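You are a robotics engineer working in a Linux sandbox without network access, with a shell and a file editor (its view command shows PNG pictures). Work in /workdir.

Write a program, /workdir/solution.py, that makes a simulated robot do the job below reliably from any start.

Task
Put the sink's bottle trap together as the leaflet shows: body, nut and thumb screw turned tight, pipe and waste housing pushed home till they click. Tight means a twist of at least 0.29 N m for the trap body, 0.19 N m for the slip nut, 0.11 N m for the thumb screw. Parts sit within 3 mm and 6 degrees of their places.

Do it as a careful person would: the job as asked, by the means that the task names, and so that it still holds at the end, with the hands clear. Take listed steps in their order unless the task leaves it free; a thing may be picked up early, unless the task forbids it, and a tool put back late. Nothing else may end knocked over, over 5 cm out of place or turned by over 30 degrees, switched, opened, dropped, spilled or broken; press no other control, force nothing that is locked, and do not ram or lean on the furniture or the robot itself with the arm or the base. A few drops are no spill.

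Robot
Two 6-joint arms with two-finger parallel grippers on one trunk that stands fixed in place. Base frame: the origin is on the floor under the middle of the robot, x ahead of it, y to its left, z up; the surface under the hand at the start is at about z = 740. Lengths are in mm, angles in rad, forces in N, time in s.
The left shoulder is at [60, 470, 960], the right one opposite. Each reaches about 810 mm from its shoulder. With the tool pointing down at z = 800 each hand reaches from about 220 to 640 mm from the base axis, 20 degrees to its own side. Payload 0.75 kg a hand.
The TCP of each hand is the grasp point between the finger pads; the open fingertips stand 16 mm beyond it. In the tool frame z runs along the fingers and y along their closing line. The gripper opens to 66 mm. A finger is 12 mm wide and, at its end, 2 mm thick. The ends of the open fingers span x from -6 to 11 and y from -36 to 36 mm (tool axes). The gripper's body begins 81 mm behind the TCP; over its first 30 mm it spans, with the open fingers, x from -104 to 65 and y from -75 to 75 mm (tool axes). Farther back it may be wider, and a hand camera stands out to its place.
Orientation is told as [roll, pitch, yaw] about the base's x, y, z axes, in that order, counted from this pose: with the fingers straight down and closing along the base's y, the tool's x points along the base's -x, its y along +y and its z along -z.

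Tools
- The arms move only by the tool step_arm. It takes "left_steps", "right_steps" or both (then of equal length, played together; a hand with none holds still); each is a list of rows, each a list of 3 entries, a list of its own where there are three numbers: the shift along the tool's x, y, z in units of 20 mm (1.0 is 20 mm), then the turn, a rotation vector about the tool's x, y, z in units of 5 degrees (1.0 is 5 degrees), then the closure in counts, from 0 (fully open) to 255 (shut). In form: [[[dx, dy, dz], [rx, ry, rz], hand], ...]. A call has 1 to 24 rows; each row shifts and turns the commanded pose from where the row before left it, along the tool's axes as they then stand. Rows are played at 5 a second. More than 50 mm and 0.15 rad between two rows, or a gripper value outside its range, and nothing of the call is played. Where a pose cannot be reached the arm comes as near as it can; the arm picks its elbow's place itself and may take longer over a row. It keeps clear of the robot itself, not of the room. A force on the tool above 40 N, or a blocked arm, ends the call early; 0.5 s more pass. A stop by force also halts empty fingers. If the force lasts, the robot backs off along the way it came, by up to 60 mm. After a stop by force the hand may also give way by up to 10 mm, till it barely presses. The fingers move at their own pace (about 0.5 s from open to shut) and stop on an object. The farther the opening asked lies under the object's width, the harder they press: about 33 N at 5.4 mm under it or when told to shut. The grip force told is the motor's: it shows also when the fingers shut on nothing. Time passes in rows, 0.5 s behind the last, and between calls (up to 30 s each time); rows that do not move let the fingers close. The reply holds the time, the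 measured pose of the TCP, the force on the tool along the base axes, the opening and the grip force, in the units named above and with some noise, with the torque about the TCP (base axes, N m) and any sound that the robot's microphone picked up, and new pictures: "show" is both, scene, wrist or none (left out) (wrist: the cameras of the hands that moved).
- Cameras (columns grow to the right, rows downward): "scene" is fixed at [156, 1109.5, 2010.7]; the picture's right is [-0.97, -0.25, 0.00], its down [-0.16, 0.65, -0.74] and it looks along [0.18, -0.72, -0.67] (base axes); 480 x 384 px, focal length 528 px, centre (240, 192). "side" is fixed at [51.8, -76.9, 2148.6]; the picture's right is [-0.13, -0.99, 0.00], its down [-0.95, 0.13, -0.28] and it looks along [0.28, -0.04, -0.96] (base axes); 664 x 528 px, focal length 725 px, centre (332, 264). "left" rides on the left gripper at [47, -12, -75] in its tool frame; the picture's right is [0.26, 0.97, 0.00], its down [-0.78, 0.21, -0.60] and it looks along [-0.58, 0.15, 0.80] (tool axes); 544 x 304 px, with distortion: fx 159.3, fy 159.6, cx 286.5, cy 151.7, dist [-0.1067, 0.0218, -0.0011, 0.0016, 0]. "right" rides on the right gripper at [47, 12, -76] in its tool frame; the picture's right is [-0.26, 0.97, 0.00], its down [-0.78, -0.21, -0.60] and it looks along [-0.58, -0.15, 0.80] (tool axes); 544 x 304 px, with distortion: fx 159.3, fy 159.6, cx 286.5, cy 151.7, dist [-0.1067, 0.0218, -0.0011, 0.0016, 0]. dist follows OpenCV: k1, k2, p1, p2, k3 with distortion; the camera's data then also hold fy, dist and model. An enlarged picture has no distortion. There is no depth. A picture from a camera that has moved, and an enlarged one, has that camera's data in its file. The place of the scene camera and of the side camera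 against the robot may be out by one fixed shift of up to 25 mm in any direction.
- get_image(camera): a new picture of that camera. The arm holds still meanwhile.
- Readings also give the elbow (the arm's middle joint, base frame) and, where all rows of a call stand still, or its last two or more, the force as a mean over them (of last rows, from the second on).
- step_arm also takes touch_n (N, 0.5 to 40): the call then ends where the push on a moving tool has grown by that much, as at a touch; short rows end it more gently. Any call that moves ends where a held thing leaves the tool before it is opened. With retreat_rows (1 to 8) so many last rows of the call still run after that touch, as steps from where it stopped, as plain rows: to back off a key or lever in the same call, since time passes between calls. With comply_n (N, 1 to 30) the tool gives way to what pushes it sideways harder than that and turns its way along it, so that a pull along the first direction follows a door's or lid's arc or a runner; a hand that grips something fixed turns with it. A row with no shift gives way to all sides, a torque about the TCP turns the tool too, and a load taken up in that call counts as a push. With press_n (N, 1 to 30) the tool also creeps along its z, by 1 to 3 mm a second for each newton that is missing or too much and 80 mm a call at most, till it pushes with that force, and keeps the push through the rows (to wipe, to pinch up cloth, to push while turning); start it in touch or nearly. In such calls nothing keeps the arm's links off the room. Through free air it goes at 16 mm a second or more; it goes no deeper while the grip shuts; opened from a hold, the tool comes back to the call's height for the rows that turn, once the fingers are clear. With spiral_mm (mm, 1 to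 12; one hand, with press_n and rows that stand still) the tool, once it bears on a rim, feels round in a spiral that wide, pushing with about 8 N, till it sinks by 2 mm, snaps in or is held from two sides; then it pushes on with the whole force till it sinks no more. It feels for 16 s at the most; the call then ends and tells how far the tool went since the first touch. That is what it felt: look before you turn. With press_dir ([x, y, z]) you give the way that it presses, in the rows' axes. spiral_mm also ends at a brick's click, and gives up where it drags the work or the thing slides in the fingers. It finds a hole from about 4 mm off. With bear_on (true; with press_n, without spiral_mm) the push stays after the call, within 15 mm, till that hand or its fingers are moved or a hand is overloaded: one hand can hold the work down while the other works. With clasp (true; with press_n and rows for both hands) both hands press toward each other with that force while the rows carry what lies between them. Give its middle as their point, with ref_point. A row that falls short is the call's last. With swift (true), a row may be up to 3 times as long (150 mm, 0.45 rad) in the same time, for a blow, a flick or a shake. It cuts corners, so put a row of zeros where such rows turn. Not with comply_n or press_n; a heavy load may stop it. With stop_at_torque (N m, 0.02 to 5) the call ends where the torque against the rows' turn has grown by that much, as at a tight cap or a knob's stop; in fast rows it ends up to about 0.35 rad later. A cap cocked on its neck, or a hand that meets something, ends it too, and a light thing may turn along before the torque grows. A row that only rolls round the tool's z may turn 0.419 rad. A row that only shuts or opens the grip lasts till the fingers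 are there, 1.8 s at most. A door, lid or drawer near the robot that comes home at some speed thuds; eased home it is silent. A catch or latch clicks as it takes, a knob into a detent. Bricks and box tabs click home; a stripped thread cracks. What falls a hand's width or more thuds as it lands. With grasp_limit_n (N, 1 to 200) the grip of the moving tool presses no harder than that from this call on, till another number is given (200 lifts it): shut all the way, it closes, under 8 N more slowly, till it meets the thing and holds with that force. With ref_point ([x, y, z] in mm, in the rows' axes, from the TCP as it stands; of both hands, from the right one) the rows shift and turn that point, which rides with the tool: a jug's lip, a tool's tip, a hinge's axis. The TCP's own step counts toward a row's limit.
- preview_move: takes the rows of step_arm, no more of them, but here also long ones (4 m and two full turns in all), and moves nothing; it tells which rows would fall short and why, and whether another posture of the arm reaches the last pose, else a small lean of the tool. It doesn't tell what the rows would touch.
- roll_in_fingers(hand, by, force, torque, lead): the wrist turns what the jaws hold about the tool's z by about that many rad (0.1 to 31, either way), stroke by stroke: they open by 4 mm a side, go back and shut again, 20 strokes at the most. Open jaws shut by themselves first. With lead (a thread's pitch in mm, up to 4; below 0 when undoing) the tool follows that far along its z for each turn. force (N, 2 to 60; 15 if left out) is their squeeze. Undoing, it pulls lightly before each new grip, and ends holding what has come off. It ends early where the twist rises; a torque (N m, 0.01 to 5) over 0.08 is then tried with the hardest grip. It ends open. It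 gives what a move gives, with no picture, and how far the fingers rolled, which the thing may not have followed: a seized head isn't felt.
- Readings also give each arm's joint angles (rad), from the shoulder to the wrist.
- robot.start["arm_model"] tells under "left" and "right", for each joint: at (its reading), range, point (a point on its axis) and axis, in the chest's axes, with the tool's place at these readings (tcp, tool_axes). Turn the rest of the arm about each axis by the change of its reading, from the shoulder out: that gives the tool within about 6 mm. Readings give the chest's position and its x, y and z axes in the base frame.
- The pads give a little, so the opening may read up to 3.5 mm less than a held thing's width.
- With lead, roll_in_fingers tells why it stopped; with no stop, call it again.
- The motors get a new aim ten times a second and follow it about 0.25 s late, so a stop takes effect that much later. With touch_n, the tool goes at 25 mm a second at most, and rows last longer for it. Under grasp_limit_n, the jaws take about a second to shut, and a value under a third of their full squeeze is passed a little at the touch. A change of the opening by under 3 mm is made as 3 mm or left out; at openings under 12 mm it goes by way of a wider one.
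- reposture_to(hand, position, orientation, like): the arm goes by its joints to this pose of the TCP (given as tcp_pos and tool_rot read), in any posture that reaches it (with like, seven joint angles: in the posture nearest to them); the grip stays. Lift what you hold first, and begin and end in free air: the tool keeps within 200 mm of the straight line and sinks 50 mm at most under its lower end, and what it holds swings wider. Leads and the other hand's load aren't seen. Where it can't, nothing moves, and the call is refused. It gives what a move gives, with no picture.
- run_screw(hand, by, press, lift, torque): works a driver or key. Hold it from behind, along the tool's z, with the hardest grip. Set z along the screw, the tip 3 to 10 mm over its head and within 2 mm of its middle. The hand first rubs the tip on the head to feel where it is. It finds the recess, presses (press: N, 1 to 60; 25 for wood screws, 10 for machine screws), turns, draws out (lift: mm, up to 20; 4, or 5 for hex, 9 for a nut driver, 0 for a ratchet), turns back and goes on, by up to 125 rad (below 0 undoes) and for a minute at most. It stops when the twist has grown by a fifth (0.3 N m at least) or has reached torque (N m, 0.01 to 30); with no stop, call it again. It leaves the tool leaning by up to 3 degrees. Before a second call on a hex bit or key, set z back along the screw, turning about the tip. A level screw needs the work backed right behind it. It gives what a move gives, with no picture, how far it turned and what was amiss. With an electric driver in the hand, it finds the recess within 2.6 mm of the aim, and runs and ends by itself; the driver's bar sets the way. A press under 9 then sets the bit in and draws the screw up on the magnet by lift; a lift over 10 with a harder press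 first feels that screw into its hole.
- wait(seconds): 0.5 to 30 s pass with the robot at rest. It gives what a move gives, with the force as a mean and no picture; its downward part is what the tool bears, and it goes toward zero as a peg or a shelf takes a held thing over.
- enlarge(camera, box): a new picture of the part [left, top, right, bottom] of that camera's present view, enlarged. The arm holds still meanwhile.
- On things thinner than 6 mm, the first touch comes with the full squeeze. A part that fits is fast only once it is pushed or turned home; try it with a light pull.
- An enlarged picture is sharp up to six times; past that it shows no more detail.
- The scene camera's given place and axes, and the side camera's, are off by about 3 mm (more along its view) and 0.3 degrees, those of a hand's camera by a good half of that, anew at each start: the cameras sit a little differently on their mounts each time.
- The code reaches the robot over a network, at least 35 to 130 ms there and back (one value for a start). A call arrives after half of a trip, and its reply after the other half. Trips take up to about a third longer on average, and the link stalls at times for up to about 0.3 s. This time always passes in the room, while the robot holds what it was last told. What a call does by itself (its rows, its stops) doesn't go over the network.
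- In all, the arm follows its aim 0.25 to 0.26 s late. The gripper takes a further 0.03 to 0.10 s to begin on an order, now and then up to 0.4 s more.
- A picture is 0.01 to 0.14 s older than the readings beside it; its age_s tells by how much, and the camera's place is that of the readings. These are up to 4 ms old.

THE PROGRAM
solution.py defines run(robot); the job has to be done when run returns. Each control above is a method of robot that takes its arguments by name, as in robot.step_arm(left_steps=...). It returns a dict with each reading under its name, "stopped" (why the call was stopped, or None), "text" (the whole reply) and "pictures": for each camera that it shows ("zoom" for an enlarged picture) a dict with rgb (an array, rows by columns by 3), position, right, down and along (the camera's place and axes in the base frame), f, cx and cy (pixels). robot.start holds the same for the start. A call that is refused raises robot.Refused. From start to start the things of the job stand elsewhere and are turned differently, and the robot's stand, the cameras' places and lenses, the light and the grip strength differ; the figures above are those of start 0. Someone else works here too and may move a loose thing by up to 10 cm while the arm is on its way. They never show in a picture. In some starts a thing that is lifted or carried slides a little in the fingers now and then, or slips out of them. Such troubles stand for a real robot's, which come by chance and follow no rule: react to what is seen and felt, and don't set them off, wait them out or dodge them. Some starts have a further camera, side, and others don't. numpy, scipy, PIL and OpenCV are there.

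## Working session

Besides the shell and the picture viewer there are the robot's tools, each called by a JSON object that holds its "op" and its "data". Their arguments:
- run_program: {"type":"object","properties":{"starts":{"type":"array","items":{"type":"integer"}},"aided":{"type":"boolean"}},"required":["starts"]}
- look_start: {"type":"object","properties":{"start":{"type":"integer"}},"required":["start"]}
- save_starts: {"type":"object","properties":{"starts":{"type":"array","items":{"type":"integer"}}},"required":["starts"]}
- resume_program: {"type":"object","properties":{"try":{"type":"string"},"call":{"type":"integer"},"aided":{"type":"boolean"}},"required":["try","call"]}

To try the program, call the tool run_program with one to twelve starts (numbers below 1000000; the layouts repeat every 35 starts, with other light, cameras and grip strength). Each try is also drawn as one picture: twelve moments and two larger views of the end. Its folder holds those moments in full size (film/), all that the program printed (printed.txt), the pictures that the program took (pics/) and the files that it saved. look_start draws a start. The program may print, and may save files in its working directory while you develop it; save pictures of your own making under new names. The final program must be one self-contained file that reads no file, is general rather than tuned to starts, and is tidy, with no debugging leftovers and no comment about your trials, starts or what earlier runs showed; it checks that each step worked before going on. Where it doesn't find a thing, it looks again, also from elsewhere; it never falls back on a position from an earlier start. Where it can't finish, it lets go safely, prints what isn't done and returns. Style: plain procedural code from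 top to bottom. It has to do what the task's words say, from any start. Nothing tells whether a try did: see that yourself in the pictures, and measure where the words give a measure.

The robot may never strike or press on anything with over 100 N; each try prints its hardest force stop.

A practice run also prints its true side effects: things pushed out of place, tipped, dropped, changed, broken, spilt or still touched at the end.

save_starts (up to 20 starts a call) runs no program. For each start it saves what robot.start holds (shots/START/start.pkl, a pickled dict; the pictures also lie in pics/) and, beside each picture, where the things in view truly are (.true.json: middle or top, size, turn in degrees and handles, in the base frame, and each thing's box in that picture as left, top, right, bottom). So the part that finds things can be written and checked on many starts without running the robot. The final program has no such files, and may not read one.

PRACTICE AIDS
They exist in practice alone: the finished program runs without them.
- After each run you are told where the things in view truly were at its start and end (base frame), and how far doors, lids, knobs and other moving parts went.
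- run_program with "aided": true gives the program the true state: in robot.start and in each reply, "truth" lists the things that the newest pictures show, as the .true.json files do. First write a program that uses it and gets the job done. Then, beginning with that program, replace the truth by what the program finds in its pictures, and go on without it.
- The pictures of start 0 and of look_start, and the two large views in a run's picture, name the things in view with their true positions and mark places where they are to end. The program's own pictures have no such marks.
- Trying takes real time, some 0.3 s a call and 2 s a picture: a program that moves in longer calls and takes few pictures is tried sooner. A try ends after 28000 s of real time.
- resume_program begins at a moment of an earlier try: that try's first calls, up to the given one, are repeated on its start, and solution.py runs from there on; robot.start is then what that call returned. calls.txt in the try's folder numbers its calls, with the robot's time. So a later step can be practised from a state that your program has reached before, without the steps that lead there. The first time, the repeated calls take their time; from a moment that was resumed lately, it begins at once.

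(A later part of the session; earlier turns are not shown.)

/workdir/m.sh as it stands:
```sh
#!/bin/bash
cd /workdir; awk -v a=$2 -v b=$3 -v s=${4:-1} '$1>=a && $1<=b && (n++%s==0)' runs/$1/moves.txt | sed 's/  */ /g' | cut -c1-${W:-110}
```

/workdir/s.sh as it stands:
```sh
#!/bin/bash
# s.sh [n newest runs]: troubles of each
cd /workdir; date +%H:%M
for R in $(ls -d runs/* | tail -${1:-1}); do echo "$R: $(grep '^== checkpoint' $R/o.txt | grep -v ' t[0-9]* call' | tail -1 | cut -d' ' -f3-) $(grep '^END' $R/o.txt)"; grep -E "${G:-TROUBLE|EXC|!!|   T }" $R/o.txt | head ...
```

{"op": "run_program", "data": {"starts": [14,0,1,3,4,6,9,17,7,8], "aided": true}}

```text
start 14: the program ran to its end; ended at 2844 s after 2091 calls; force stops 0; side effects: none; picture: runs/084_start14/film.png
truly, at the start (base frame, mm): trap bowl middle [436.0, 74.0, 773.0], turned 145.0 degrees; bowl seal middle [389.0, 157.0, 763.0], turned -89.0 degrees; pipe washer middle [387.0, 247.0, 765.0], turned -89.0 degrees; waste gasket middle [393.0, -103.0, 764.0], turned -89.0 degrees; waste strainer middle [530.0, -307.0, 758.0], turned -57.0 degrees; trap body middle [541.0, 152.0, 777.0], turned 120.0 degrees; slip nut middle [516.0, 298.0, 761.0], turned -53.0 degrees; inlet pipe middle [528.0, -18.0, 770.0], turned 106.0 degrees; waste housing middle [501.0, -193.0, 771.0], turned 48.0 degrees; thumb screw middle [329.0, -250.0, 764.0], turned 21.0 degrees; trap board middle [451.0, 28.0, 754.0], turned -89.0 degrees
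truly, at the end (base frame, mm): trap bowl middle [336.0, -218.0, 773.0], turned -124.0 degrees; bowl seal middle [335.0, -218.0, 783.0], turned -31.0 degrees; pipe washer middle [336.0, -218.0, 864.0], turned -120.0 degrees; waste gasket middle [336.0, -218.0, 934.0], turned -32.0 degrees; waste strainer middle [335.0, -218.0, 932.0], turned -32.0 degrees; trap body middle [339.0, -229.0, 824.0], turned -75.0 degrees; slip nut middle [336.0, -218.0, 861.0], turned -102.0 degrees; inlet pipe middle [336.0, -218.0, 868.0], turned 74.0 degrees; waste housing middle [336.0, -218.0, 916.0], turned 15.0 degrees; thumb screw middle [336.0, -218.0, 933.0], turned 55.0 degrees
At the nut: the nut is not where it was.
At the nut: the washer is not where it was.
At the gasket: the gasket is not where it was.
At the screw: the screw is not where it was.

start 0: the program ran to its end; ended at 2523 s after 1842 calls; force stops 0; side effects: none; picture: runs/084_start0/film.png
truly, at the start (base frame, mm): trap bowl middle [441.0, -137.0, 773.0], turned -108.0 degrees; bowl seal middle [396.0, -16.0, 763.0], turned -90.0 degrees; pipe washer middle [396.0, 74.0, 765.0], turned -90.0 degrees; waste gasket middle [397.0, -276.0, 764.0], turned -90.0 degrees; waste strainer middle [350.0, -445.0, 758.0], turned -138.0 degrees; trap body middle [540.0, -26.0, 777.0], turned 26.0 degrees; slip nut middle [563.0, 165.0, 761.0], turned 123.0 degrees; inlet pipe middle [547.0, -156.0, 770.0], turned 149.0 degrees; waste housing middle [552.0, -381.0, 771.0], turned 104.0 degrees; thumb screw middle [532.0, -473.0, 764.0], turned -20.0 degrees; trap board middle [456.0, -146.0, 754.0], turned -90.0 degrees
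truly, at the end (base frame, mm): trap bowl middle [342.0, -147.0, 773.0], turned -29.0 degrees; bowl seal middle [343.0, -148.0, 783.0], turned 55.0 degrees; pipe washer middle [342.0, -147.0, 864.0], turned -88.0 degrees; waste gasket middle [343.0, -147.0, 934.0], turned 178.0 degrees; waste strainer middle [342.0, -147.0, 932.0], turned -96.0 degrees; trap body middle [343.0, -159.0, 824.0], turned -86.0 degrees; slip nut middle [342.0, -147.0, 861.0], turned 166.0 degrees; inlet pipe middle [342.0, -147.0, 868.0], turned -32.0 degrees; waste housing middle [342.0, -147.0, 916.0], turned 133.0 degrees; thumb screw middle [342.0, -147.0, 933.0], turned 122.0 degrees
At the nut: the washer is not where it was.
At the screw: the screw is not where it was.

start 1: the program ran to its end; ended at 2418 s after 1844 calls; force stops 0; side effects: none; picture: runs/084_start1/film.png
truly, at the start (base frame, mm): trap bowl middle [395.0, -11.0, 773.0], turned -101.0 degrees; bowl seal middle [346.0, 114.0, 763.0], turned -90.0 degrees; pipe washer middle [346.0, 204.0, 765.0], turned -90.0 degrees; waste gasket middle [345.0, -146.0, 764.0], turned -90.0 degrees; waste strainer middle [298.0, -262.0, 758.0], turned -43.0 degrees; trap body middle [476.0, 81.0, 777.0], turned -164.0 degrees; slip nut middle [525.0, 258.0, 761.0], turned -66.0 degrees; inlet pipe middle [490.0, -58.0, 770.0], turned -14.0 degrees; waste housing middle [522.0, -251.0, 771.0], turned -111.0 degrees; thumb screw middle [475.0, -366.0, 764.0], turned -90.0 degrees; trap board middle [405.0, -17.0, 754.0], turned -90.0 degrees
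truly, at the end (base frame, mm): trap bowl middle [394.0, -185.0, 773.0], turned -73.0 degrees; bowl seal middle [395.0, -185.0, 783.0], turned -106.0 degrees; pipe washer middle [394.0, -185.0, 864.0], turned -105.0 degrees; waste gasket middle [394.0, -185.0, 934.0], turned -2.0 degrees; waste strainer middle [394.0, -186.0, 932.0], turned 1.0 degrees; trap body middle [399.0, -196.0, 824.0], turned -67.0 degrees; slip nut middle [394.0, -185.0, 861.0], turned 100.0 degrees; inlet pipe middle [394.0, -185.0, 868.0], turned 73.0 degrees; waste housing middle [394.0, -185.0, 916.0], turned -97.0 degrees; thumb screw middle [394.0, -185.0, 933.0], turned 120.0 degrees
At the body: the body is not where it was.
At the pipe: the pipe is not where it was.
At the screw: the screw is not where it was.

start 3: the program ran to its end; ended at 2539 s after 1958 calls; force stops 0; side effects: none; picture: runs/084_start3/film.png
truly, at the start (base frame, mm): trap bowl middle [387.0, -116.0, 773.0], turned 67.0 degrees; bowl seal middle [388.0, 59.0, 763.0], turned -89.0 degrees; pipe washer middle [387.0, 149.0, 765.0], turned -89.0 degrees; waste gasket middle [391.0, -201.0, 764.0], turned -89.0 degrees; waste strainer middle [430.0, -298.0, 758.0], turned 47.0 degrees; trap body middle [570.0, 139.0, 777.0], turned 88.0 degrees; slip nut middle [393.0, 226.0, 761.0], turned 133.0 degrees; inlet pipe middle [560.0, -54.0, 770.0], turned 28.0 degrees; waste housing middle [336.0, -372.0, 771.0], turned -4.0 degrees; thumb screw middle [574.0, -357.0, 764.0], turned -168.0 degrees; trap board middle [450.0, -71.0, 754.0], turned -89.0 degrees
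truly, at the end (base frame, mm): trap bowl middle [342.0, -143.0, 773.0], turned -88.0 degrees; bowl seal middle [342.0, -142.0, 783.0], turned -166.0 degrees; pipe washer middle [342.0, -143.0, 864.0], turned -62.0 degrees; waste gasket middle [341.0, -142.0, 934.0], turned 109.0 degrees; waste strainer middle [342.0, -143.0, 932.0], turned 30.0 degrees; trap body middle [343.0, -154.0, 824.0], turned -84.0 degrees; slip nut middle [342.0, -143.0, 861.0], turned -64.0 degrees; inlet pipe middle [342.0, -143.0, 868.0], turned -42.0 degrees; waste housing middle [342.0, -143.0, 916.0], turned 17.0 degrees; thumb screw middle [342.0, -143.0, 933.0], turned 120.0 degrees
At the nut: the nut is not where it was.
At the housing: the bowl is not where it was.
At the gasket: the gasket is not where it was.
At the gasket: the gasket is not where it was.

start 4: the program ran to its end; ended at 2366 s after 1835 calls; force stops 0; side effects: none; picture: runs/084_start4/film.png
truly, at the start (base frame, mm): trap bowl middle [388.0, -85.0, 773.0], turned 127.0 degrees; bowl seal middle [383.0, 30.0, 763.0], turned -91.0 degrees; pipe washer middle [384.0, 120.0, 765.0], turned -91.0 degrees; waste gasket middle [381.0, -230.0, 764.0], turned -91.0 degrees; waste strainer middle [391.0, -487.0, 755.0], turned 168.0 degrees; trap body middle [522.0, -4.0, 777.0], turned -162.0 degrees; slip nut middle [421.0, 197.0, 761.0], turned 7.0 degrees; inlet pipe middle [527.0, -155.0, 770.0], turned 135.0 degrees; waste housing middle [545.0, -349.0, 771.0], turned -13.0 degrees; thumb screw middle [460.0, -445.0, 764.0], turned 166.0 degrees; trap board middle [442.0, -101.0, 754.0], turned -91.0 degrees; trap leaflet middle [766.0, 60.0, 873.0], turned -89.0 degrees
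truly, at the end (base frame, mm): trap bowl middle [336.0, -125.0, 773.0], turned -16.0 degrees; bowl seal middle [337.0, -124.0, 783.0], turned -114.0 degrees; pipe washer middle [337.0, -125.0, 864.0], turned 4.0 degrees; waste gasket middle [336.0, -125.0, 934.0], turned 32.0 degrees; waste strainer middle [336.0, -124.0, 932.0], turned -40.0 degrees; trap body middle [341.0, -136.0, 824.0], turned -68.0 degrees; slip nut middle [336.0, -125.0, 861.0], turned -130.0 degrees; inlet pipe middle [336.0, -125.0, 868.0], turned 7.0 degrees; waste housing middle [336.0, -125.0, 916.0], turned 33.0 degrees; thumb screw middle [336.0, -125.0, 933.0], turned 172.0 degrees
At the washer: the washer is not where it was.
At the nut: the nut is not where it was.
At the nut: forced.
At the pipe: the pipe does not click home.
At the screw: the bowl is not where it was.

start 6: the program ran to its end; ended at 2166 s after 1655 calls; force stops 0; side effects: none; picture: runs/084_start6/film.png
truly, at the start (base frame, mm): trap bowl middle [345.0, -65.0, 773.0], turned 137.0 degrees; bowl seal middle [343.0, 101.0, 763.0], turned -92.0 degrees; pipe washer middle [346.0, 191.0, 765.0], turned -92.0 degrees; waste gasket middle [335.0, -159.0, 764.0], turned -92.0 degrees; waste strainer middle [292.0, -256.0, 758.0], turned 79.0 degrees; trap body middle [538.0, 194.0, 777.0], turned 78.0 degrees; slip nut middle [424.0, 336.0, 761.0], turned -145.0 degrees; inlet pipe middle [457.0, -31.0, 770.0], turned -123.0 degrees; waste housing middle [441.0, -375.0, 771.0], turned -98.0 degrees; thumb screw middle [346.0, -346.0, 764.0], turned 177.0 degrees; trap board middle [399.0, -31.0, 754.0], turned -92.0 degrees; trap leaflet middle [746.0, 136.0, 873.0], turned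 -78.0 degrees
truly, at the end (base frame, mm): trap bowl middle [400.0, -184.0, 773.0], turned 94.0 degrees; bowl seal middle [400.0, -184.0, 783.0], turned 19.0 degrees; pipe washer middle [400.0, -184.0, 864.0], turned -22.0 degrees; waste gasket middle [400.0, -184.0, 934.0], turned -32.0 degrees; waste strainer middle [400.0, -184.0, 932.0], turned 140.0 degrees; trap body middle [406.0, -194.0, 824.0], turned -59.0 degrees; slip nut middle [400.0, -184.0, 861.0], turned 2.0 degrees; inlet pipe middle [400.0, -184.0, 868.0], turned 107.0 degrees; waste housing middle [400.0, -184.0, 916.0], turned -50.0 degrees; thumb screw middle [400.0, -184.0, 933.0], turned 145.0 degrees
At the body: forced.
At the nut: forced.
At the screw: the screw is not where it was.

start 9: the program ran to its end; ended at 2662 s after 2078 calls; force stops 0; side effects: none; picture: runs/084_start9/film.png
truly, at the start (base frame, mm): trap bowl middle [404.0, 60.0, 773.0], turned -103.0 degrees; bowl seal middle [387.0, 145.0, 763.0], turned -91.0 degrees; pipe washer middle [388.0, 235.0, 765.0], turned -91.0 degrees; waste gasket middle [383.0, -115.0, 764.0], turned -91.0 degrees; waste strainer middle [305.0, -215.0, 758.0], turned -53.0 degrees; trap body middle [571.0, 198.0, 777.0], turned -66.0 degrees; slip nut middle [453.0, 276.0, 761.0], turned -175.0 degrees; inlet pipe middle [579.0, -92.0, 770.0], turned 13.0 degrees; waste housing middle [463.0, -226.0, 771.0], turned -19.0 degrees; thumb screw middle [503.0, -311.0, 764.0], turned 114.0 degrees; trap board middle [445.0, 14.0, 754.0], turned -91.0 degrees
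truly, at the end (base frame, mm): trap bowl middle [327.0, -211.0, 773.0], turned 73.0 degrees; bowl seal middle [327.0, -210.0, 783.0], turned -111.0 degrees; pipe washer middle [327.0, -211.0, 864.0], turned 17.0 degrees; waste gasket middle [328.0, -211.0, 934.0], turned -8.0 degrees; waste strainer middle [328.0, -210.0, 932.0], turned -85.0 degrees; trap body middle [330.0, -222.0, 824.0], turned -78.0 degrees; slip nut middle [327.0, -211.0, 861.0], turned 1.0 degrees; inlet pipe middle [327.0, -211.0, 868.0], turned -59.0 degrees; waste housing middle [327.0, -211.0, 916.0], turned -1.0 degrees; thumb screw middle [327.0, -211.0, 933.0], turned -154.0 degrees
At the bowl: the bowl is not where it was.
At the body: the bowl is not where it was.
At the washer: the washer is not where it was.
At the nut: forced.
At the screw: forced.

start 17: the program ran to its end; ended at 2331 s after 1716 calls; force stops 0; side effects: none; picture: runs/084_start17/film.png
truly, at the start (base frame, mm): trap bowl middle [390.0, -91.0, 773.0], turned 112.0 degrees; bowl seal middle [331.0, 13.0, 763.0], turned -91.0 degrees; pipe washer middle [332.0, 103.0, 765.0], turned -91.0 degrees; waste gasket middle [328.0, -247.0, 764.0], turned -91.0 degrees; waste strainer middle [297.0, -376.0, 758.0], turned 38.0 degrees; trap body middle [480.0, 104.0, 777.0], turned 69.0 degrees; slip nut middle [446.0, 242.0, 761.0], turned -94.0 degrees; inlet pipe middle [474.0, -206.0, 770.0], turned -156.0 degrees; waste housing middle [445.0, -397.0, 771.0], turned 91.0 degrees; thumb screw middle [352.0, -474.0, 764.0], turned 177.0 degrees; trap board middle [389.0, -118.0, 754.0], turned -91.0 degrees; trap leaflet middle [762.0, 41.0, 873.0], turned -102.0 degrees
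truly, at the end (base frame, mm): trap bowl middle [323.0, -124.0, 773.0], turned -64.0 degrees; bowl seal middle [323.0, -125.0, 783.0], turned -30.0 degrees; pipe washer middle [323.0, -124.0, 864.0], turned -14.0 degrees; waste gasket middle [323.0, -124.0, 934.0], turned 57.0 degrees; waste strainer middle [323.0, -124.0, 932.0], turned 58.0 degrees; trap body middle [317.0, -134.0, 824.0], turned -121.0 degrees; slip nut middle [323.0, -124.0, 861.0], turned -58.0 degrees; inlet pipe middle [323.0, -124.0, 868.0], turned -37.0 degrees; waste housing middle [323.0, -124.0, 916.0], turned 160.0 degrees; thumb screw middle [323.0, -124.0, 933.0], turned 129.0 degrees
At the body: the body is not where it was.
At the washer: the bowl is not where it was.
At the nut: the nut is not where it was.
At the housing: the housing is not where it was.
At the gasket: the gasket is not where it was.

start 7: the program ran to its end; ended at 2750 s after 2086 calls; force stops 0; side effects: none; picture: runs/084_start7/film.png
truly, at the start (base frame, mm): trap bowl middle [405.0, -5.0, 773.0], turned 68.0 degrees; bowl seal middle [395.0, 115.0, 763.0], turned -91.0 degrees; pipe washer middle [396.0, 205.0, 765.0], turned -91.0 degrees; waste gasket middle [390.0, -145.0, 764.0], turned -91.0 degrees; waste strainer middle [388.0, -425.0, 746.0], turned -2.0 degrees; trap body middle [568.0, 114.0, 777.0], turned -161.0 degrees; slip nut middle [550.0, 334.0, 761.0], turned 143.0 degrees; inlet pipe middle [572.0, -74.0, 770.0], turned 126.0 degrees; waste housing middle [537.0, -267.0, 771.0], turned -96.0 degrees; thumb screw middle [515.0, -341.0, 764.0], turned -128.0 degrees; trap board middle [452.0, -16.0, 754.0], turned -91.0 degrees
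truly, at the end (base frame, mm): trap bowl middle [328.0, -202.0, 773.0], turned 95.0 degrees; bowl seal middle [327.0, -202.0, 783.0], turned -150.0 degrees; pipe washer middle [328.0, -202.0, 864.0], turned -61.0 degrees; waste gasket middle [328.0, -202.0, 934.0], turned -41.0 degrees; waste strainer middle [328.0, -202.0, 932.0], turned -17.0 degrees; trap body middle [328.0, -214.0, 824.0], turned -90.0 degrees; slip nut middle [328.0, -202.0, 861.0], turned 160.0 degrees; inlet pipe middle [328.0, -202.0, 868.0], turned -12.0 degrees; waste housing middle [328.0, -202.0, 916.0], turned -82.0 degrees; thumb screw middle [328.0, -202.0, 933.0], turned 147.0 degrees
At the seal: the bowl is not where it was.
At the nut: the washer is not where it was.
At the strainer: the strainer is not where it was.

start 8: the program ran to its end; ended at 2397 s after 1854 calls; force stops 0; side effects: none; picture: runs/084_start8/film.png
truly, at the start (base frame, mm): trap bowl middle [434.0, -14.0, 773.0], turned -167.0 degrees; bowl seal middle [385.0, 164.0, 763.0], turned -90.0 degrees; pipe washer middle [385.0, 254.0, 765.0], turned -90.0 degrees; waste gasket middle [384.0, -96.0, 764.0], turned -90.0 degrees; waste strainer middle [518.0, -277.0, 758.0], turned 25.0 degrees; trap body middle [558.0, 146.0, 777.0], turned 110.0 degrees; slip nut middle [392.0, 343.0, 761.0], turned -164.0 degrees; inlet pipe middle [581.0, -93.0, 770.0], turned 97.0 degrees; waste housing middle [334.0, -281.0, 771.0], turned 172.0 degrees; thumb screw middle [331.0, -204.0, 764.0], turned -61.0 degrees; trap board middle [444.0, 34.0, 754.0], turned -90.0 degrees
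truly, at the end (base frame, mm): trap bowl middle [377.0, -162.0, 773.0], turned 65.0 degrees; bowl seal middle [376.0, -163.0, 783.0], turned -82.0 degrees; pipe washer middle [377.0, -162.0, 864.0], turned -40.0 degrees; waste gasket middle [376.0, -162.0, 934.0], turned -53.0 degrees; waste strainer middle [376.0, -162.0, 932.0], turned 42.0 degrees; trap body middle [383.0, -172.0, 824.0], turned -56.0 degrees; slip nut middle [377.0, -162.0, 861.0], turned 55.0 degrees; inlet pipe middle [377.0, -162.0, 868.0], turned 128.0 degrees; waste housing middle [377.0, -162.0, 916.0], turned -163.0 degrees; thumb screw middle [377.0, -162.0, 933.0], turned -86.0 degrees
At the bowl: the screw is not where it was.
At the body: the body is not where it was.
At the pipe: forced.
At the gasket: forced.
```

```bash
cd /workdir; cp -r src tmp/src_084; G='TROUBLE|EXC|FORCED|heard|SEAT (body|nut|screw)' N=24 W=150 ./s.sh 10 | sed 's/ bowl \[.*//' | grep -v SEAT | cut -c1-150
```

```text
17:07
runs/084_start0: screw call 1841 t 2519.7 END done 10 t 2522.9 cpu 195
#833 FORCED unscrew
#919 TROUBLE the washer is not where it was screw_on>undo_washer
   !! 1266 heard: snap
   !! 1364 heard: snap
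#1677 FORCED screw1
#1677 TROUBLE the screw is not where it was screw_on
runs/084_start1: screw call 1843 t 2415.4 END done 10 t 2418.4 cpu 193
#631 FORCED body1
#631 TROUBLE the body is not where it was screw_on
#1066 FORCED nudge_pipe
#1098 TROUBLE the pipe is not where it was push_home>put_on>fetch
   !! 1191 heard: snap
   !! 1285 heard: snap
#1665 FORCED screw3
#1665 TROUBLE the screw is not where it was screw_on
runs/084_start14: screw call 2090 t 2841.1 END done 10 t 2844.4 cpu 221
#803 TROUBLE the nut is not where it was screw_on>fetch>prepare>move_part>pick>take>grasp>check
#1014 FORCED unscrew
#1100 TROUBLE the washer is not where it was screw_on>undo_washer
   !! 1444 heard: snap
   !! 1532 heard: snap
#1609 TROUBLE the gasket is not where it was lay_in>put_on>fetch>pick>take>grasp
#1776 TROUBLE the screw is not where it was screw_on>fetch>fetch>pick>take>grasp>check
runs/084_start17: screw call 1715 t 2327.7 END done 10 t 2331.1 cpu 191
#529 FORCED body_back
#529 TROUBLE the body is not where it was screw_on
#731 FORCED held_washer
#731 TROUBLE the bowl is not where it was lay_in>put_on
#777 TROUBLE the nut is not where it was screw_on>fetch>prepare>move_part>pick>take>grasp>check
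   !! 1087 heard: snap
#1102 FORCED nudge_housing
#1130 TROUBLE the housing is not where it was push_home>put_on>fetch
   !! 1229 heard: snap
#1324 TROUBLE the gasket is not where it was lay_in>put_on>fetch>prepare>unseat>grasp>check
runs/084_start3: screw call 1957 t 2535.2 END done 10 t 2538.5 cpu 224
#1051 FORCED nut1
#1051 TROUBLE the nut is not where it was screw_on
   !! 1331 heard: snap
#1379 FORCED held_housing
#1379 TROUBLE the bowl is not where it was push_home>put_on
   !! 1439 heard: snap
   !! 1482 heard: thud stopped in row 10 (right hand): the held thing left the tool
#1482 TROUBLE the gasket is not where it was lay_in>put_on>bring_over>come_over>travel>go_to>follow><genexpr>>play><genexpr>>order
   !! 1532 heard: thud stopped in row 14 (right hand): the held thing left the tool
#1532 TROUBLE the gasket is not where it was lay_in>put_on>bring_over>come_over>travel>go_to>follow><genexpr>>play><genexpr>>order
runs/084_start4: screw call 1834 t 2362.4 END done 10 t 2365.7 cpu 182
#698 TROUBLE the washer is not where it was lay_in>put_on>fetch>pick>back_off>slide>play><genexpr>>order
#802 FORCED nudge_nut
#832 TROUBLE the nut is not where it was screw_on>fetch
#1004 FORCED nut2
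#1004 TROUBLE forced screw_on
   !! 1319 heard: snap
#1330 TROUBLE the pipe does not click home push_home
   !! 1413 heard: snap
#1680 FORCED held_screw
#1680 TROUBLE the bowl is not where it was screw_on
runs/084_start6: screw call 1654 t 2162.8 END done 10 t 2165.8 cpu 168
#632 FORCED body0
#632 TROUBLE forced screw_on
#961 FORCED held_nut
#961 TROUBLE forced screw_on
   !! 1162 heard: snap
   !! 1258 heard: snap
#1388 FORCED nudge_screw
#1416 TROUBLE the screw is not where it was screw_on>fetch>fetch
runs/084_start7: screw call 2085 t 2747.3 END done 10 t 2750.4 cpu 197
#390 FORCED held_seal
#390 TROUBLE the bowl is not where it was lay_in>put_on
#1070 FORCED unscrew
#1158 TROUBLE the washer is not where it was screw_on>undo_washer
   !! 1542 heard: snap
   !! 1638 heard: snap
#1719 FORCED nudge_strainer
#1753 TROUBLE the strainer is not where it was lay_in>put_on>fetch
runs/084_start8: screw call 1853 t 2393.5 END done 10 t 2396.8 cpu 182
#185 TROUBLE the screw is not where it was place_bowl>move_away>move_part>pick>take>grasp>check
#554 FORCED nudge_body
#581 TROUBLE the body is not where it was screw_on>fetch
#1278 FORCED held_pipe
#1278 TROUBLE forced push_home>put_on
   !! 1333 heard: snap
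   !! 1436 heard: snap
#1487 FORCED held_gasket
#1487 TROUBLE forced lay_in>put_on
runs/084_start9: screw call 2077 t 2658.4 END done 10 t 2661.5 cpu 198
#152 TROUBLE the bowl is not where it was place_bowl>move_part>pick>take>grasp>check
#619 FORCED held_body
#619 TROUBLE the bowl is not where it was screw_on
#797 TROUBLE the washer is not where it was lay_in>put_on>fetch>prepare>move_part>pick>check_held>check
#1102 FORCED nut0
#1102 TROUBLE forced screw_on
   !! 1343 heard: snap
   !! 1445 heard: snap
#1896 FORCED screw0
#1896 TROUBLE forced screw_on
```

```bash
cd /workdir; for R in runs/084_*; do echo -n "$R: "; grep -E 'stroke True' $R/o.txt | awk '{printf "drag %.2f end %s | ", $5, $(NF-2)}'; grep -E 'SEAT (body|nut|screw)' $R/o.txt | sed 's/.*seat \[//; s/\].*//' | awk '{printf "%s ", $3}'; echo; done; ls runs/084_start0 | grep -v '^v[0-9]' | head -40
```

```text
runs/084_start0: drag 0.07 end -0.00:0.66 | drag 0.10 end -0.15:0.53 | drag 0.07 end -0.59:0.38 | drag 0.08 end 2.64:0.45 | 33.7 98.4 98.1 162.1 
runs/084_start1: drag 0.09 end -0.18:0.77 | drag 0.08 end -0.34:0.45 | drag 0.07 end 1.56:0.31 | 33. 97.9 161.5 
runs/084_start14: drag 0.09 end 0.22:0.51 | drag 0.10 end 0.85:0.44 | drag 0.08 end -0.19:0.59 | drag 0.07 end 2.66:0.34 | 32.8 98.4 98.3 161.9 
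runs/084_start17: drag 0.07 end -0.19:0.68 | drag 0.08 end -2.83:0.54 | drag 0.09 end -0.62:0.41 | drag 0.06 end 2.58:0.35 | 33.5 98.5 162.1 
runs/084_start3: drag 0.08 end -0.09:0.58 | drag 0.07 end -0.68:0.39 | drag 0.08 end 2.65:0.40 | 33.5 98.6 162.1 
runs/084_start4: drag 0.10 end 0.11:0.55 | drag 0.08 end 1.10:0.50 | drag 0.10 end 2.40:0.43 | 33. 98.6 161.4 
runs/084_start6: drag 0.09 end -0.12:0.73 | drag 0.09 end -0.62:0.41 | drag 0.08 end 2.63:0.33 | 33.1 98.9 162.3 
runs/084_start7: drag 0.08 end 0.04:0.85 | drag 0.06 end -0.66:0.37 | drag 0.07 end -0.52:0.43 | drag 0.06 end 2.23:0.34 | 33.3 98.4 98.3 162.2 
runs/084_start8: drag 0.10 end 0.02:0.54 | drag 0.10 end -0.20:0.57 | drag 0.10 end 2.62:0.35 | 32.7 98.6 162.3 
runs/084_start9: drag 0.09 end 0.23:1.01 | drag 0.10 end -0.48:0.42 | drag 0.10 end 2.68:0.35 | 33.5 98.4 161.9 
calls.txt
cp_body.pkl
cp_bowl.pkl
cp_gasket.pkl
cp_housing.pkl
cp_nut.pkl
cp_pipe.pkl
cp_screw.pkl
cp_seal.pkl
cp_strainer.pkl
cp_survey.pkl
cp_t1679.pkl
cp_t921.pkl
cp_washer.pkl
film
film.png
log.pkl
moves.txt
o.txt
pics
printed.txt
solution.py
views.pkl
```

```bash
cd /workdir; for R in runs/084_start{9,7,1,6}; do grep -E 'stroke True' $R/o.txt | head -1 | cut -c1-200; done; grep -n -E 'press|SEAT pipe' runs/084_start4/o.txt | cut -c1-260; echo; grep -h -E 'stroke True' runs/083_*/o.txt | awk '{split($(NF-2),a,":"); printf "%s ", a[2]} NR%3==0{print ""}' | tr '\n' '|'; grep -il crack runs/*/o.txt
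```

```text
#716 stroke True drag 0.0915625 -2.85:0.01 -1.76:0.16 -0.66:0.20 0.22:-0.34 0.22:0.24 0.23:1.01 w 43.8
#665 stroke True drag 0.08015625 -2.83:-0.13 -1.74:0.11 -0.65:0.16 0.02:-0.29 0.02:0.46 0.04:0.85 w 44.3
#694 stroke True drag 0.0894140625 -2.85:-0.03 -1.76:0.19 -0.66:0.19 -0.19:-0.32 -0.19:0.43 -0.18:0.77 w 44.4
#698 stroke True drag 0.08644531250000001 -2.85:-0.04 -1.75:0.15 -0.66:0.15 -0.13:-0.46 -0.13:0.23 -0.12:0.73 w 43.9
85:#348 press None 7:-0.8/-2.0 10:-1.5/-4.0 9:-1.6/-4.2 13:-2.1/-5.3 13:-2.2/-5.7 13:-2.9/-9.0 14:-3.1/-10.0 15:-4.0/-12.5 16:-4.0/-12.6 19:-4.2/-12.6 20:-4.3/-12.7 26:-4.2/-12.8 27:-4.2/-12.7 30:-4.2/-12.7 32:-3.9/-12.8 35:-3.4/-12.7 7:-1.4/-12.1 1:-0.7/-12.1
274:#1229 SEAT pipe seat [ 0.1 -0.3 73.8] tilt 0.1 bowl [ 337.8 -124.6  752.1]
278:#1253 press None 6:-0.7/-1.0 5:-2.7/-5.4 4:-2.9/-7.1 5:-3.8/-12.3 1:-5.1/-14.7 4:-5.1/-14.7 4:-5.7/-15.5 2:-6.6/-20.9
283:#1266 SEAT pipe seat [-0.3  0.1 73.7] tilt 0.1 bowl [ 337.5 -124.6  752.3]
287:#1287 press None 5:-0.5/-0.8 6:-1.1/-5.5 5:-4.4/-10.8 -1:-6.8/-15.6 4:-5.5/-15.8 2:-6.3/-16.6 3:-6.5/-21.5
293:#1300 SEAT pipe seat [-0.4 -0.2 73.9] tilt 0.1 bowl [ 337.  -124.3  752. ]
297:#1321 press None 7:-0.2/-0.2 11:-0.6/-1.0 16:-0.6/-1.2 21:-0.7/-1.6 6:-0.8/-1.3 2:-0.8/-1.0
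305:#1337 SEAT pipe seat [-0.2 -0.  72.5] tilt 0.1 bowl [ 336.4 -124.4  752.2]
325:#1414 press None 6:0.1/-0.2 11:-0.8/-1.2 2:-1.0/-1.0

0.75 0.41 0.38 |0.67 0.51 0.39 |0.54 0.37 0.37 |0.76 0.42 0.33 |0.80 0.38 0.36 |0.58 0.45 0.44 |0.61 0.42 0.42 |0.70 0.44 0.35 |0.64 0.40 0.43 |0.68 0.43 0.43 |0.65 0.39 0.32 |0.60 0.41 0.39 |
```

```bash
cd /workdir; cat src/4_motion.py
```

```text
# ---------------------------------------------------------------- moving

OPEN = 66.0
STAND_EDGE = np.array([205, 833])  # x and z of the upper front edge of the robot's own stand
PARKED = {hand: np.array([.1 * SIDE[hand], -.45, 1.8, 0, 1.79, 0]) for hand in HANDS}
JOINT_STIFFNESS = np.array([43, 265, 227, 10, 37, 10]) * 1e3  # N mm for each rad that a joint is off its aim

# The gripper behind its fingers, as balls in the tool frame: x, y, z, radius.
GRIPPER_BALLS = np.array(
    [(x, y, z, 15) for x in (-10, 12) for y in (-62, -31, 0, 31, 62) for z in (-94, -112)]
    + [(-84, 0, -104, 27), (-50, 0, -120, 22), (47, 0, -82, 18), (0, 0, -140, 34), (0, 0, -172, 34), (0, 0, -200, 38)],
    float)


class Trouble(Exception):
    """A step did not go as planned."""


class Lost(Trouble):
    """A part is not where it was believed to be."""

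    def __init__(self, name):
        super().__init__(f"the {name} is not where it was")
        self.name = name


def arm_balls(hand, joints, width):
    """Centres and radii of balls that stand for the fingers, the gripper and the forearm."""
    tool, _, places = chain(hand, joints + state.errors[ERROR_SLOT[hand]][:6])
    fingers = np.vstack(finger_points(width))
    centres = np.vstack([apply(tool, fingers), apply(tool, GRIPPER_BALLS[:, :3]), np.linspace(places[4], places[2], 7)[1:]])
    return apply(foot_pose(hand), centres), np.r_[np.zeros(len(fingers)), GRIPPER_BALLS[:, 3], [42] * 6]


def held_by(hand):
    return next((thing for thing in state.things.values() if thing.hand == hand), None)


def distance_to(thing, points):
    """Distance from points to the drums that enclose the thing."""
    distances, local = [], apply(inv(pose_of(thing)), points)
    for to_piece, drums in thing.shape.drums:
        x, y, z = apply(to_piece, local).T[:, :, None]
        out = np.array([np.hypot(x, y) - drums[:, 0], np.maximum(z - drums[:, 2], drums[:, 1] - z)])
        distances.append(norm(np.maximum(out, 0), axis=0) + np.minimum(out.max(0), 0))
    return np.hstack(distances).min(1)


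def clearance(hand, joints, width=None, spare=(), at_work=False):
    """The least room between an arm with its load and the board, the leaflet, the things and the robot.

    At work, the load is not counted and the fingers may come right down to the table."""
    centres, radii = arm_balls(hand, joints, state.width[hand] if width is None else width)
    load = held_by(hand)
    if load and not at_work:
        points = apply(tool_pose(hand, joints) @ own_pose(load), load.shape.hull)
        centres, radii = np.vstack([centres, points]), np.r_[radii, np.zeros(len(points))]
    floor = BOARD_TOP + (43 if "bowl" in state.things else state.shapes["bowl"].height)
    room = centres[:, 2] - (np.where(radii == 0, TABLE_TOP - 50, BOARD_TOP) if at_work else floor)
    beyond = centres[:, 0] - state.leaflet_x - .36 * (np.minimum(centres[:, 2], 1005) - TABLE_TOP)
    room = np.minimum(room, np.maximum.reduce([-beyond, centres[:, 2] - 1010, state.leaflet_y - centres[:, 1]]))
    room = np.minimum(room, norm(np.maximum(centres[:, ::2] - STAND_EDGE, 0), axis=1))
    ahead, aside, _ = apply(inv(state.board), centres).T
    room = np.minimum(room, np.maximum(TABLE_HALF + aside, -60 - ahead))  # A cabinet stands past the table's right end.
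    for thing in state.things.values():
        if thing is not load and thing.name not in spare:
            if (norm(centres - middle_of(thing), axis=1) - radii).min() < thing.shape.size + 40:
                room = np.minimum(room, distance_to(thing, centres))
    if "arm" not in spare:
        others, sizes = arm_balls(OTHER[hand], state.joints[OTHER[hand]], state.width[OTHER[hand]])
        room = np.minimum(room, (norm(centres[:, None] - others, axis=2) - sizes).min(1) - 5)
    return min((room - radii).min(), 40)


def note(reply):
    """Keeps the readings of a reply; the tool's pose gives the joints their last digits."""
    for hand in HANDS:
        roll, pitch, yaw = reply[hand + "_tool_rot"]
        turn = rot(Z * yaw) @ rot(Y * pitch) @ rot(X * roll) @ pointing(0)
        joints = np.array(reply[hand + "_joint angles"])[[0, 1, 3, 4, 5, 6]] * JOINT_SIGNS[hand]
        state.joints[hand] = joints_near(hand, joints, frame(turn, reply[hand + "_tcp_pos"]))
        state.width[hand] = reply[hand + "_gripper_width"]
    state.reply = reply
    state.heard += "".join(line for line in reply["text"].splitlines() if line.startswith("heard"))


def order(hand, aim, control, /, **arguments):
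    """Calls a control of the robot that is to leave the arm with this aim. Tells whether it got there."""
    try:
        note(control(**arguments))
    except state.robot.Refused as refusal:
        raise Trouble(f"a move was refused: {refusal}")
    went = not state.reply["stopped"] and "out of reach" not in state.reply["text"]
    state.aim[hand] = aim if went else read_pose(hand, state.joints[hand])
    if "left the tool" in state.reply["text"] and held_by(hand):
        raise Lost(held_by(hand).name)
    return went


def play(hand, aims, **options):
    """Sends the arm's aim through these poses (as the motors read them). Tells whether it got through."""
    poses, rows, closure = [state.aim[hand]], [], int(round(255 * (1 - state.opening[hand] / OPEN)))
    for aim in aims:
        twist = twist_to(poses[-1], aim)
        only_rolls = norm(twist[3:] @ aim[:3, :2]) < 1e-9
        poses += between(poses[-1], aim, int(max(norm(twist[:3]) / 49, norm(twist[3:]) / (.41 if only_rolls else .147))) + 1)
    for before, after in zip(poses, poses[1:]):
        step = inv(before) @ after
        rows.append([np.round(step[:3, 3] / 20, 6).tolist(), np.round(np.degrees(rotvec(step)) / 5, 6).tolist(), closure])
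    return all(order(hand, poses[:first + 25][-1], state.robot.step_arm, **{hand + "_steps": rows[first:first + 24]}, **options)
               for first in range(0, len(rows), 24))


def pause(hand, rows=1):
    play(hand, [state.aim[hand]] * rows)


def joint_path(hand, corners, stride):
    """Joint readings along straight legs in joint space, easing in and out, each step a legal row."""
    dense = np.vstack([corners[:1]] + [np.linspace(a, b, 13)[1:] for a, b in zip(corners, corners[1:])])
    poses = [read_pose(hand, joints) for joints in dense]
    steps = [max(norm(a[:3, 3] - b[:3, 3]) / stride, norm(rotvec(inv(a) @ b)) / .125, np.abs(turn).max() / .2, 1e-6)
             for a, b, turn in zip(poses, poses[1:], np.diff(dense, axis=0))]
    gone = np.r_[0, np.cumsum(steps)]
    count = int(gone[-1] + 2.2)
    pace = np.minimum(1, .45 * np.minimum(np.arange(count) + 1, count - np.arange(count)))
    stops = np.cumsum(pace) / pace.sum() * gone[-1]
    return np.array([np.interp(stops, gone, column) for column in dense.T]).T


def raised(hand, joints, lift):
    """Joints with the tool this much higher, drawn in toward the shoulder if the reach asks for it."""
    pose = tool_pose(hand, joints)
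    for back in (0, .3, .7, 1.2):
        higher = joints_for(hand, shift(lift * (Z - back * heading(joints[0]))) @ pose)
        if higher is not None and np.abs(higher - joints).max() < 1:
            return higher
    return joints - [0, lift / 500, 0, 0, 0, 0]


def routes(hand, start, goal):
    """Ways for the joints to go, from the most direct to ever wider detours."""
    for a, b in ((0, 0), (40, 0), (0, 40), (40, 40), (110, 30), (30, 110), (110, 110), (230, 40), (40, 230), (230, 230)):
        yield [start, raised(hand, start, a), raised(hand, goal, b), goal]
    for lift in (60, 200):
        yield [start, raised(hand, start, lift), PARKED[hand], raised(hand, goal, lift), goal]
    chance = np.random.default_rng(0)
    for spread in np.linspace(.03, .25, 150):
        a, b = (raised(hand, end, chance.uniform(20, 200)) + chance.normal(0, spread, 6) for end in (start, goal))
        middle = (raised(hand, (a + b) / 2, chance.uniform(0, 200)) + spread * 4 * PARKED[hand]) / (1 + spread * 4)
        yield [start, *np.clip([a, middle, b], JOINT_LOW, JOINT_HIGH), goal]


def find_path(hand, goal):
    start = state.joints[hand]
    ends = [(tool_pose(hand, joints)[:3, 3], clearance(hand, joints)) for joints in (start, goal)]
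    for route in map(np.array, routes(hand, start, goal)):
        if route[:, 4].min() < .1:  # The wrist passes through its straight pose only in the arm's own plane.
            route[1:-1, [3, 5]] = 0
        for joints in joint_path(hand, route, 15):
            place = tool_pose(hand, joints)[:3, 3]
            if clearance(hand, joints) < min([22] + [room - 3 + .2 * norm(place - end) for end, room in ends]):
                break
        else:
            return joint_path(hand, route, 20 if held_by(hand) else 36)
    raise Trouble(f"the {hand} arm has no free way")


def movable(hand):
    """What can be moved out of this hand's way: the other arm, unless it has hold of something."""
    return ["arm"] if state.grip[OTHER[hand]] is None else []


def flip_wrist(hand, joints):
    """Takes the wrist through its straight pose to these joints; rows of poses tend to get stuck there."""
    pose = read_pose(hand, joints)
    return order(hand, pose, state.robot.reposture_to, hand=hand, position=pose[:3, 3].tolist(),
                 orientation=Rotation.from_matrix(pose[:3, :3] @ pointing(0).T).as_euler("xyz").tolist(),
                 like=np.insert(joints * JOINT_SIGNS[hand], 2, 0).tolist())


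def follow(hand, path):
    """Takes the joints along a path. Tells whether they got through."""
    path = [state.joints[hand], *(joints for joints in path if abs(joints[4]) > .24), path[-1]]
    legs = [list(leg) for _, leg in itertools.groupby(path, lambda joints: joints[4] > 0)]
    return all((leg is legs[0] or flip_wrist(hand, leg[0])) and play(hand, [read_pose(hand, joints) for joints in leg])
               for leg in legs)


def go_to(hand, goal):
    """Takes an arm to these joints through free air, by a new way if it falls short of one."""
    for _ in range(3):
        if follow(hand, find_path(hand, goal)):
            return
        if state.reply["stopped"]:
            break
    raise Trouble(f"the {hand} arm was stopped on its way")


def park(hand):
    if np.abs(state.joints[hand] - PARKED[hand]).max() > .2:
        go_to(hand, PARKED[hand])


def travel(hand, goal):
    """Takes an arm to these joints. The other one makes way unless it has hold of something."""
    if movable(hand):
        park(OTHER[hand])
    go_to(hand, goal)


def slide(hand, vector, stride=8.0, **options):
    """Shifts the arm's aim along a straight line without turning it."""
    count = int(norm(vector) / stride) + 1
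    return play(hand, [shift(vector * (k + 1) / count) @ state.aim[hand] for k in range(count)], **options)


def start_up(robot):
    state.robot, state.joints, state.width, state.heard, state.drag = robot, {}, {}, "", .1
    note(robot.start)
    state.lens = robot.start["pictures"]
    state.aim = {hand: read_pose(hand, state.joints[hand]) for hand in HANDS}
    state.mount = {hand: inv(state.aim[hand]) @ picture_pose(state.lens[hand]) for hand in HANDS}
    state.opening, state.grip = dict.fromkeys(HANDS, OPEN), dict.fromkeys(HANDS)
    state.shapes, state.on_pegs, state.things, state.done = dict(SHAPES), set(RINGS), {}, []
```

```bash
cd /workdir; ./m.sh 084_start4 1238 1256 | cut -c1-110; echo; ./m.sh 084_start4 1312 1321 | cut -c1-110; for R in runs/08[34]_*; do echo -n "$(grep -c -E '^#[0-9]+ press' $R/o.txt) "; done; echo; grep -h 'stroke True' runs/084_start{0,1,3,4}/o.txt | cut -d' ' -f6- | cut -c1-170
```

```text
1238 r 1 r444.6 t493.4 z928.2 F 2 -1 2.4 Mz 0.05 w 44.3 0.1 q6 -0.01 lag -3 -17 3 2 1 -21 
1239 r 1 r444.4 t493.2 z927.2 F -2 -1 1.8 Mz 0.03 w 44.3 0.0 q6 -0.01 lag -1 -15 5 2 -1 -19 
1240 r 1 r444.9 t493.2 z923.4 F 0 0 3.6 Mz 0.0 w 44.3 0.1 q6 -0.01 lag 0 -15 2 2 1 -18 
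1241 r 1 r444.2 t493.2 z920.4 F 0 1 3.7 Mz -0.05 w 44.3 0.0 q6 -0.01 lag 0 -16 2 3 2 -18 
1242 r 1 r444.9 t493.3 z917.5 F 1 -0 3.3 Mz -0.04 w 44.3 0.1 q6 -0.01 lag 2 -14 1 3 1 -18 
1243 r 1 r444.4 t493.1 z915.9 F 0 1 2.8 Mz -0.02 w 44.3 0.1 q6 -0.01 lag 3 -14 1 3 1 -17 
1244 r 1 r443.9 t493.1 z914.0 F -0 1 2.5 Mz -0.09 w 44.3 0.0 q6 -0.01 lag 3 -15 2 3 1 -16 
1245 r 3 r443.7 t492.6 z911.7 F 2 1 3.2 Mz -0.08 w 36.6 3.4 q6 -0.01 lag 3 -12 6 1 -4 -16 grasp_limit_n=3 
1246 r 1 r443.1 t492.4 z910.7 F 3 -0 6.3 Mz 0.06 w 36.6 4.1 q6 -0.00 lag 3 -20 2 -2 -6 -14 
1247 r 1 r441.1 t492.6 z906.4 F 1 -1 5.3 Mz 0.09 w 36.6 3.9 q6 -0.00 lag 3 -20 -3 -4 -1 -12 
1248 r 1 r440.8 t492.7 z904.6 F -2 1 4.2 Mz 0.1 w 36.6 3.8 q6 -0.00 lag 3 -19 3 -4 -2 -12 
1249 r 1 r439.9 t492.9 z899.4 F 2 0 5.0 Mz -0.03 w 36.6 4.2 q6 -0.01 lag 1 -17 -2 -1 -4 -15 
1250 r 1 r438.6 t492.9 z897.1 F 2 0 1.3 Mz 0.0 w 34.4 3.3 q6 -0.01 lag 2 -19 10 -1 -7 -15 ['stopped in row 1 (
1251 r 1 r438.6 t492.9 z897.1 F 1 0 3.8 Mz -0.01 w 34.4 3.7 q6 -0.01 lag 0 -9 -6 -2 0 0 
1252 r 1 r438.0 t493.0 z896.2 F -6 -1 3.5 Mz -0.04 w 34.4 3.7 q6 -0.01 lag 0 -13 4 -2 -1 1 
1253 r 1 r437.1 t494.2 z890.8 F -3 -0 1.9 Mz -0.02 w 33.2 8.7 q6 -0.01 lag 0 -9 -1 1 0 0 
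1254 r 3 r436.6 t494.1 z889.9 F -5 -0 1.0 Mz -0.04 w 65.7 0.0 q6 -0.01 lag 0 -7 -2 1 2 0 grasp_limit_n=200 
1255 r 1 r436.6 t493.6 z890.5 F -3 0 -1.1 Mz -0.01 w 65.7 0.0 q6 -0.01 lag 0 5 8 -1 0 0 
1256 r 1 r437.5 t494.1 z891.8 F 2 1 -2.0 Mz -0.06 w 65.7 0.0 q6 -0.01 lag 1 10 4 -1 3 0 

1312 r 1 r444.3 t494.0 z917.1 F -1 -0 2.8 Mz 0.02 w 44.0 0.0 q6 -0.00 lag -1 -6 -6 1 -4 -6 
1313 r 1 r443.9 t493.9 z915.2 F 1 0 3.2 Mz -0.04 w 44.0 0.2 q6 -0.00 lag 0 -8 -4 1 -6 -5 
1314 r 1 r444.1 t494.0 z914.2 F 0 0 2.7 Mz 0.02 w 44.0 0.1 q6 -0.00 lag 1 -7 -5 1 -4 -4 
1315 r 3 r443.8 t493.9 z913.1 F 4 1 4.9 Mz -0.01 w 34.1 3.3 q6 -0.00 lag 1 -7 -1 1 -9 -1 grasp_limit_n=3 
1316 r 1 r443.5 t493.8 z912.9 F 2 0 7.2 Mz 0.01 w 34.1 4.3 q6 -0.00 lag 0 -16 -7 -2 -9 -1 
1317 r 1 r443.1 t494.3 z912.1 F -1 1 10.8 Mz -0.03 w 34.1 3.4 q6 -0.00 lag -2 -23 -12 2 -10 -1 
1318 r 1 r443.2 t494.3 z911.8 F 1 -0 15.7 Mz 0.02 w 34.1 4.3 q6 -0.00 lag -2 -31 -18 0 -11 -1 
1319 r 1 r443.0 t495.2 z911.5 F 1 -1 21.2 Mz -0.01 w 34.4 4.1 q6 -0.00 lag -2 -39 -25 1 -11 -1 ['heard: snap']
1320 r 1 r443.0 t493.4 z911.8 F -3 -1 6.3 Mz 0.05 w 34.1 3.6 q6 0.00 lag -2 -11 -2 0 -7 1 
1321 r 1 r442.9 t493.0 z912.1 F -6 -0 1.6 Mz 0.03 w 34.1 3.5 q6 0.00 lag -2 -5 3 1 -5 1 
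3 3 3 3 4 3 3 4 6 4 3 3 3 4 3 3 3 5 3 3 3 5 
-2.85:0.09 -1.75:0.13 -0.66:0.18 -0.02:-0.51 -0.02:0.19 -0.00:0.66 w 44.8
-2.85:0.06 -1.78:0.17 -0.68:0.22 -0.18:-0.25 -0.17:0.27 -0.15:0.53 w 53.0
-2.87:-0.04 -1.79:0.13 -0.68:0.28 -0.68:0.22 -0.65:0.28 -0.62:0.32 -0.59:0.38 w 54.0
-2.84:-0.08 -1.76:0.08 -0.66:0.07 0.44:0.13 1.54:0.17 2.63:-0.05 2.64:0.45 w 22.2
-2.85:-0.03 -1.76:0.19 -0.66:0.19 -0.19:-0.32 -0.19:0.43 -0.18:0.77 w 44.4
-2.87:0.01 -1.78:0.19 -0.67:0.19 -0.36:-0.36 -0.36:0.16 -0.34:0.45 w 53.6
-2.88:-0.04 -1.78:0.12 -0.68:0.12 0.42:0.08 1.51:0.27 1.51:0.13 1.53:0.24 1.56:0.31 w 22.3
-2.85:-0.02 -1.76:0.16 -0.66:0.17 -0.12:-0.36 -0.12:0.43 -0.09:0.58 w 43.9
-2.86:-0.09 -1.77:0.13 -0.68:0.35 -0.68:0.39 w 53.8
-2.84:-0.12 -1.75:0.12 -0.66:0.13 0.45:0.13 1.54:0.19 2.64:0.31 2.65:0.40 w 22.1
-2.85:-0.07 -1.76:0.12 -0.67:0.19 0.05:-0.17 0.06:0.18 0.08:0.47 0.11:0.55 w 45.0
-2.86:-0.03 -1.77:0.12 -0.67:0.17 0.43:0.14 1.08:-0.47 1.08:0.39 1.10:0.50 w 53.3
-2.84:0.01 -1.76:0.14 -0.65:0.10 0.45:0.11 1.55:0.18 2.39:-0.24 2.40:0.43 w 22.3
```

```bash
cd /workdir; for R in runs/08[134]_*; do grep -h 'stroke True' $R/o.txt | head -1 | awk '{printf "%.2f | ", $5; for(i=9;i<NF-1;i++) printf "%s ", $i; print ""}'; done; grep -l 'come tight' runs/*/o.txt
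```

```text
0.07 | 0.42:-0.09 0.43:0.51 
0.10 | 0.37:-0.17 0.38:0.27 0.40:0.43 0.42:0.65 
0.09 | -0.20:-0.67 -0.20:0.23 -0.18:0.51 
0.09 | 0.25:-0.67 0.25:-0.11 0.26:0.50 0.28:0.95 
0.08 | 0.23:-0.49 0.23:0.18 0.24:0.63 
0.08 | 0.12:-0.44 0.12:0.26 0.14:0.55 
0.07 | -0.06:-0.76 -0.06:0.02 -0.05:0.65 
0.10 | 0.44:0.14 0.69:-0.13 0.70:0.21 0.72:0.50 0.75:0.53 
0.09 | -0.08:-0.63 -0.09:0.06 -0.07:0.62 
0.09 | -0.05:-0.51 -0.05:0.20 -0.03:0.75 
0.09 | -0.02:-0.26 -0.02:0.35 0.00:0.67 
0.06 | -0.09:-0.28 -0.09:0.31 -0.07:0.54 
0.08 | -0.11:-0.45 -0.11:0.22 -0.09:0.76 
0.07 | -0.14:-0.49 -0.14:0.11 -0.13:0.80 
0.08 | 0.09:-0.56 0.09:0.00 0.10:0.58 
0.09 | -0.26:-0.55 -0.26:0.27 -0.25:0.61 
0.09 | -0.01:-0.34 -0.00:0.40 0.02:0.70 
0.09 | 0.20:-0.56 0.20:0.26 0.22:0.64 
0.10 | 0.42:-0.01 0.43:0.68 
0.08 | 0.13:-0.53 0.13:0.24 0.14:0.65 
0.11 | 0.09:-0.75 0.09:-0.05 0.09:0.60 
0.07 | -0.02:-0.51 -0.02:0.19 -0.00:0.66 
0.09 | -0.19:-0.32 -0.19:0.43 -0.18:0.77 
0.09 | 0.20:-0.56 0.20:0.14 0.22:0.51 
0.07 | -0.21:-0.72 -0.21:0.05 -0.19:0.68 
0.08 | -0.12:-0.36 -0.12:0.43 -0.09:0.58 
0.10 | 0.05:-0.17 0.06:0.18 0.08:0.47 0.11:0.55 
0.09 | -0.13:-0.46 -0.13:0.23 -0.12:0.73 
0.08 | 0.02:-0.29 0.02:0.46 0.04:0.85 
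0.10 | -0.03:-0.14 -0.03:0.13 0.00:0.31 0.02:0.54 
0.09 | 0.22:-0.34 0.22:0.24 0.23:1.01 
```

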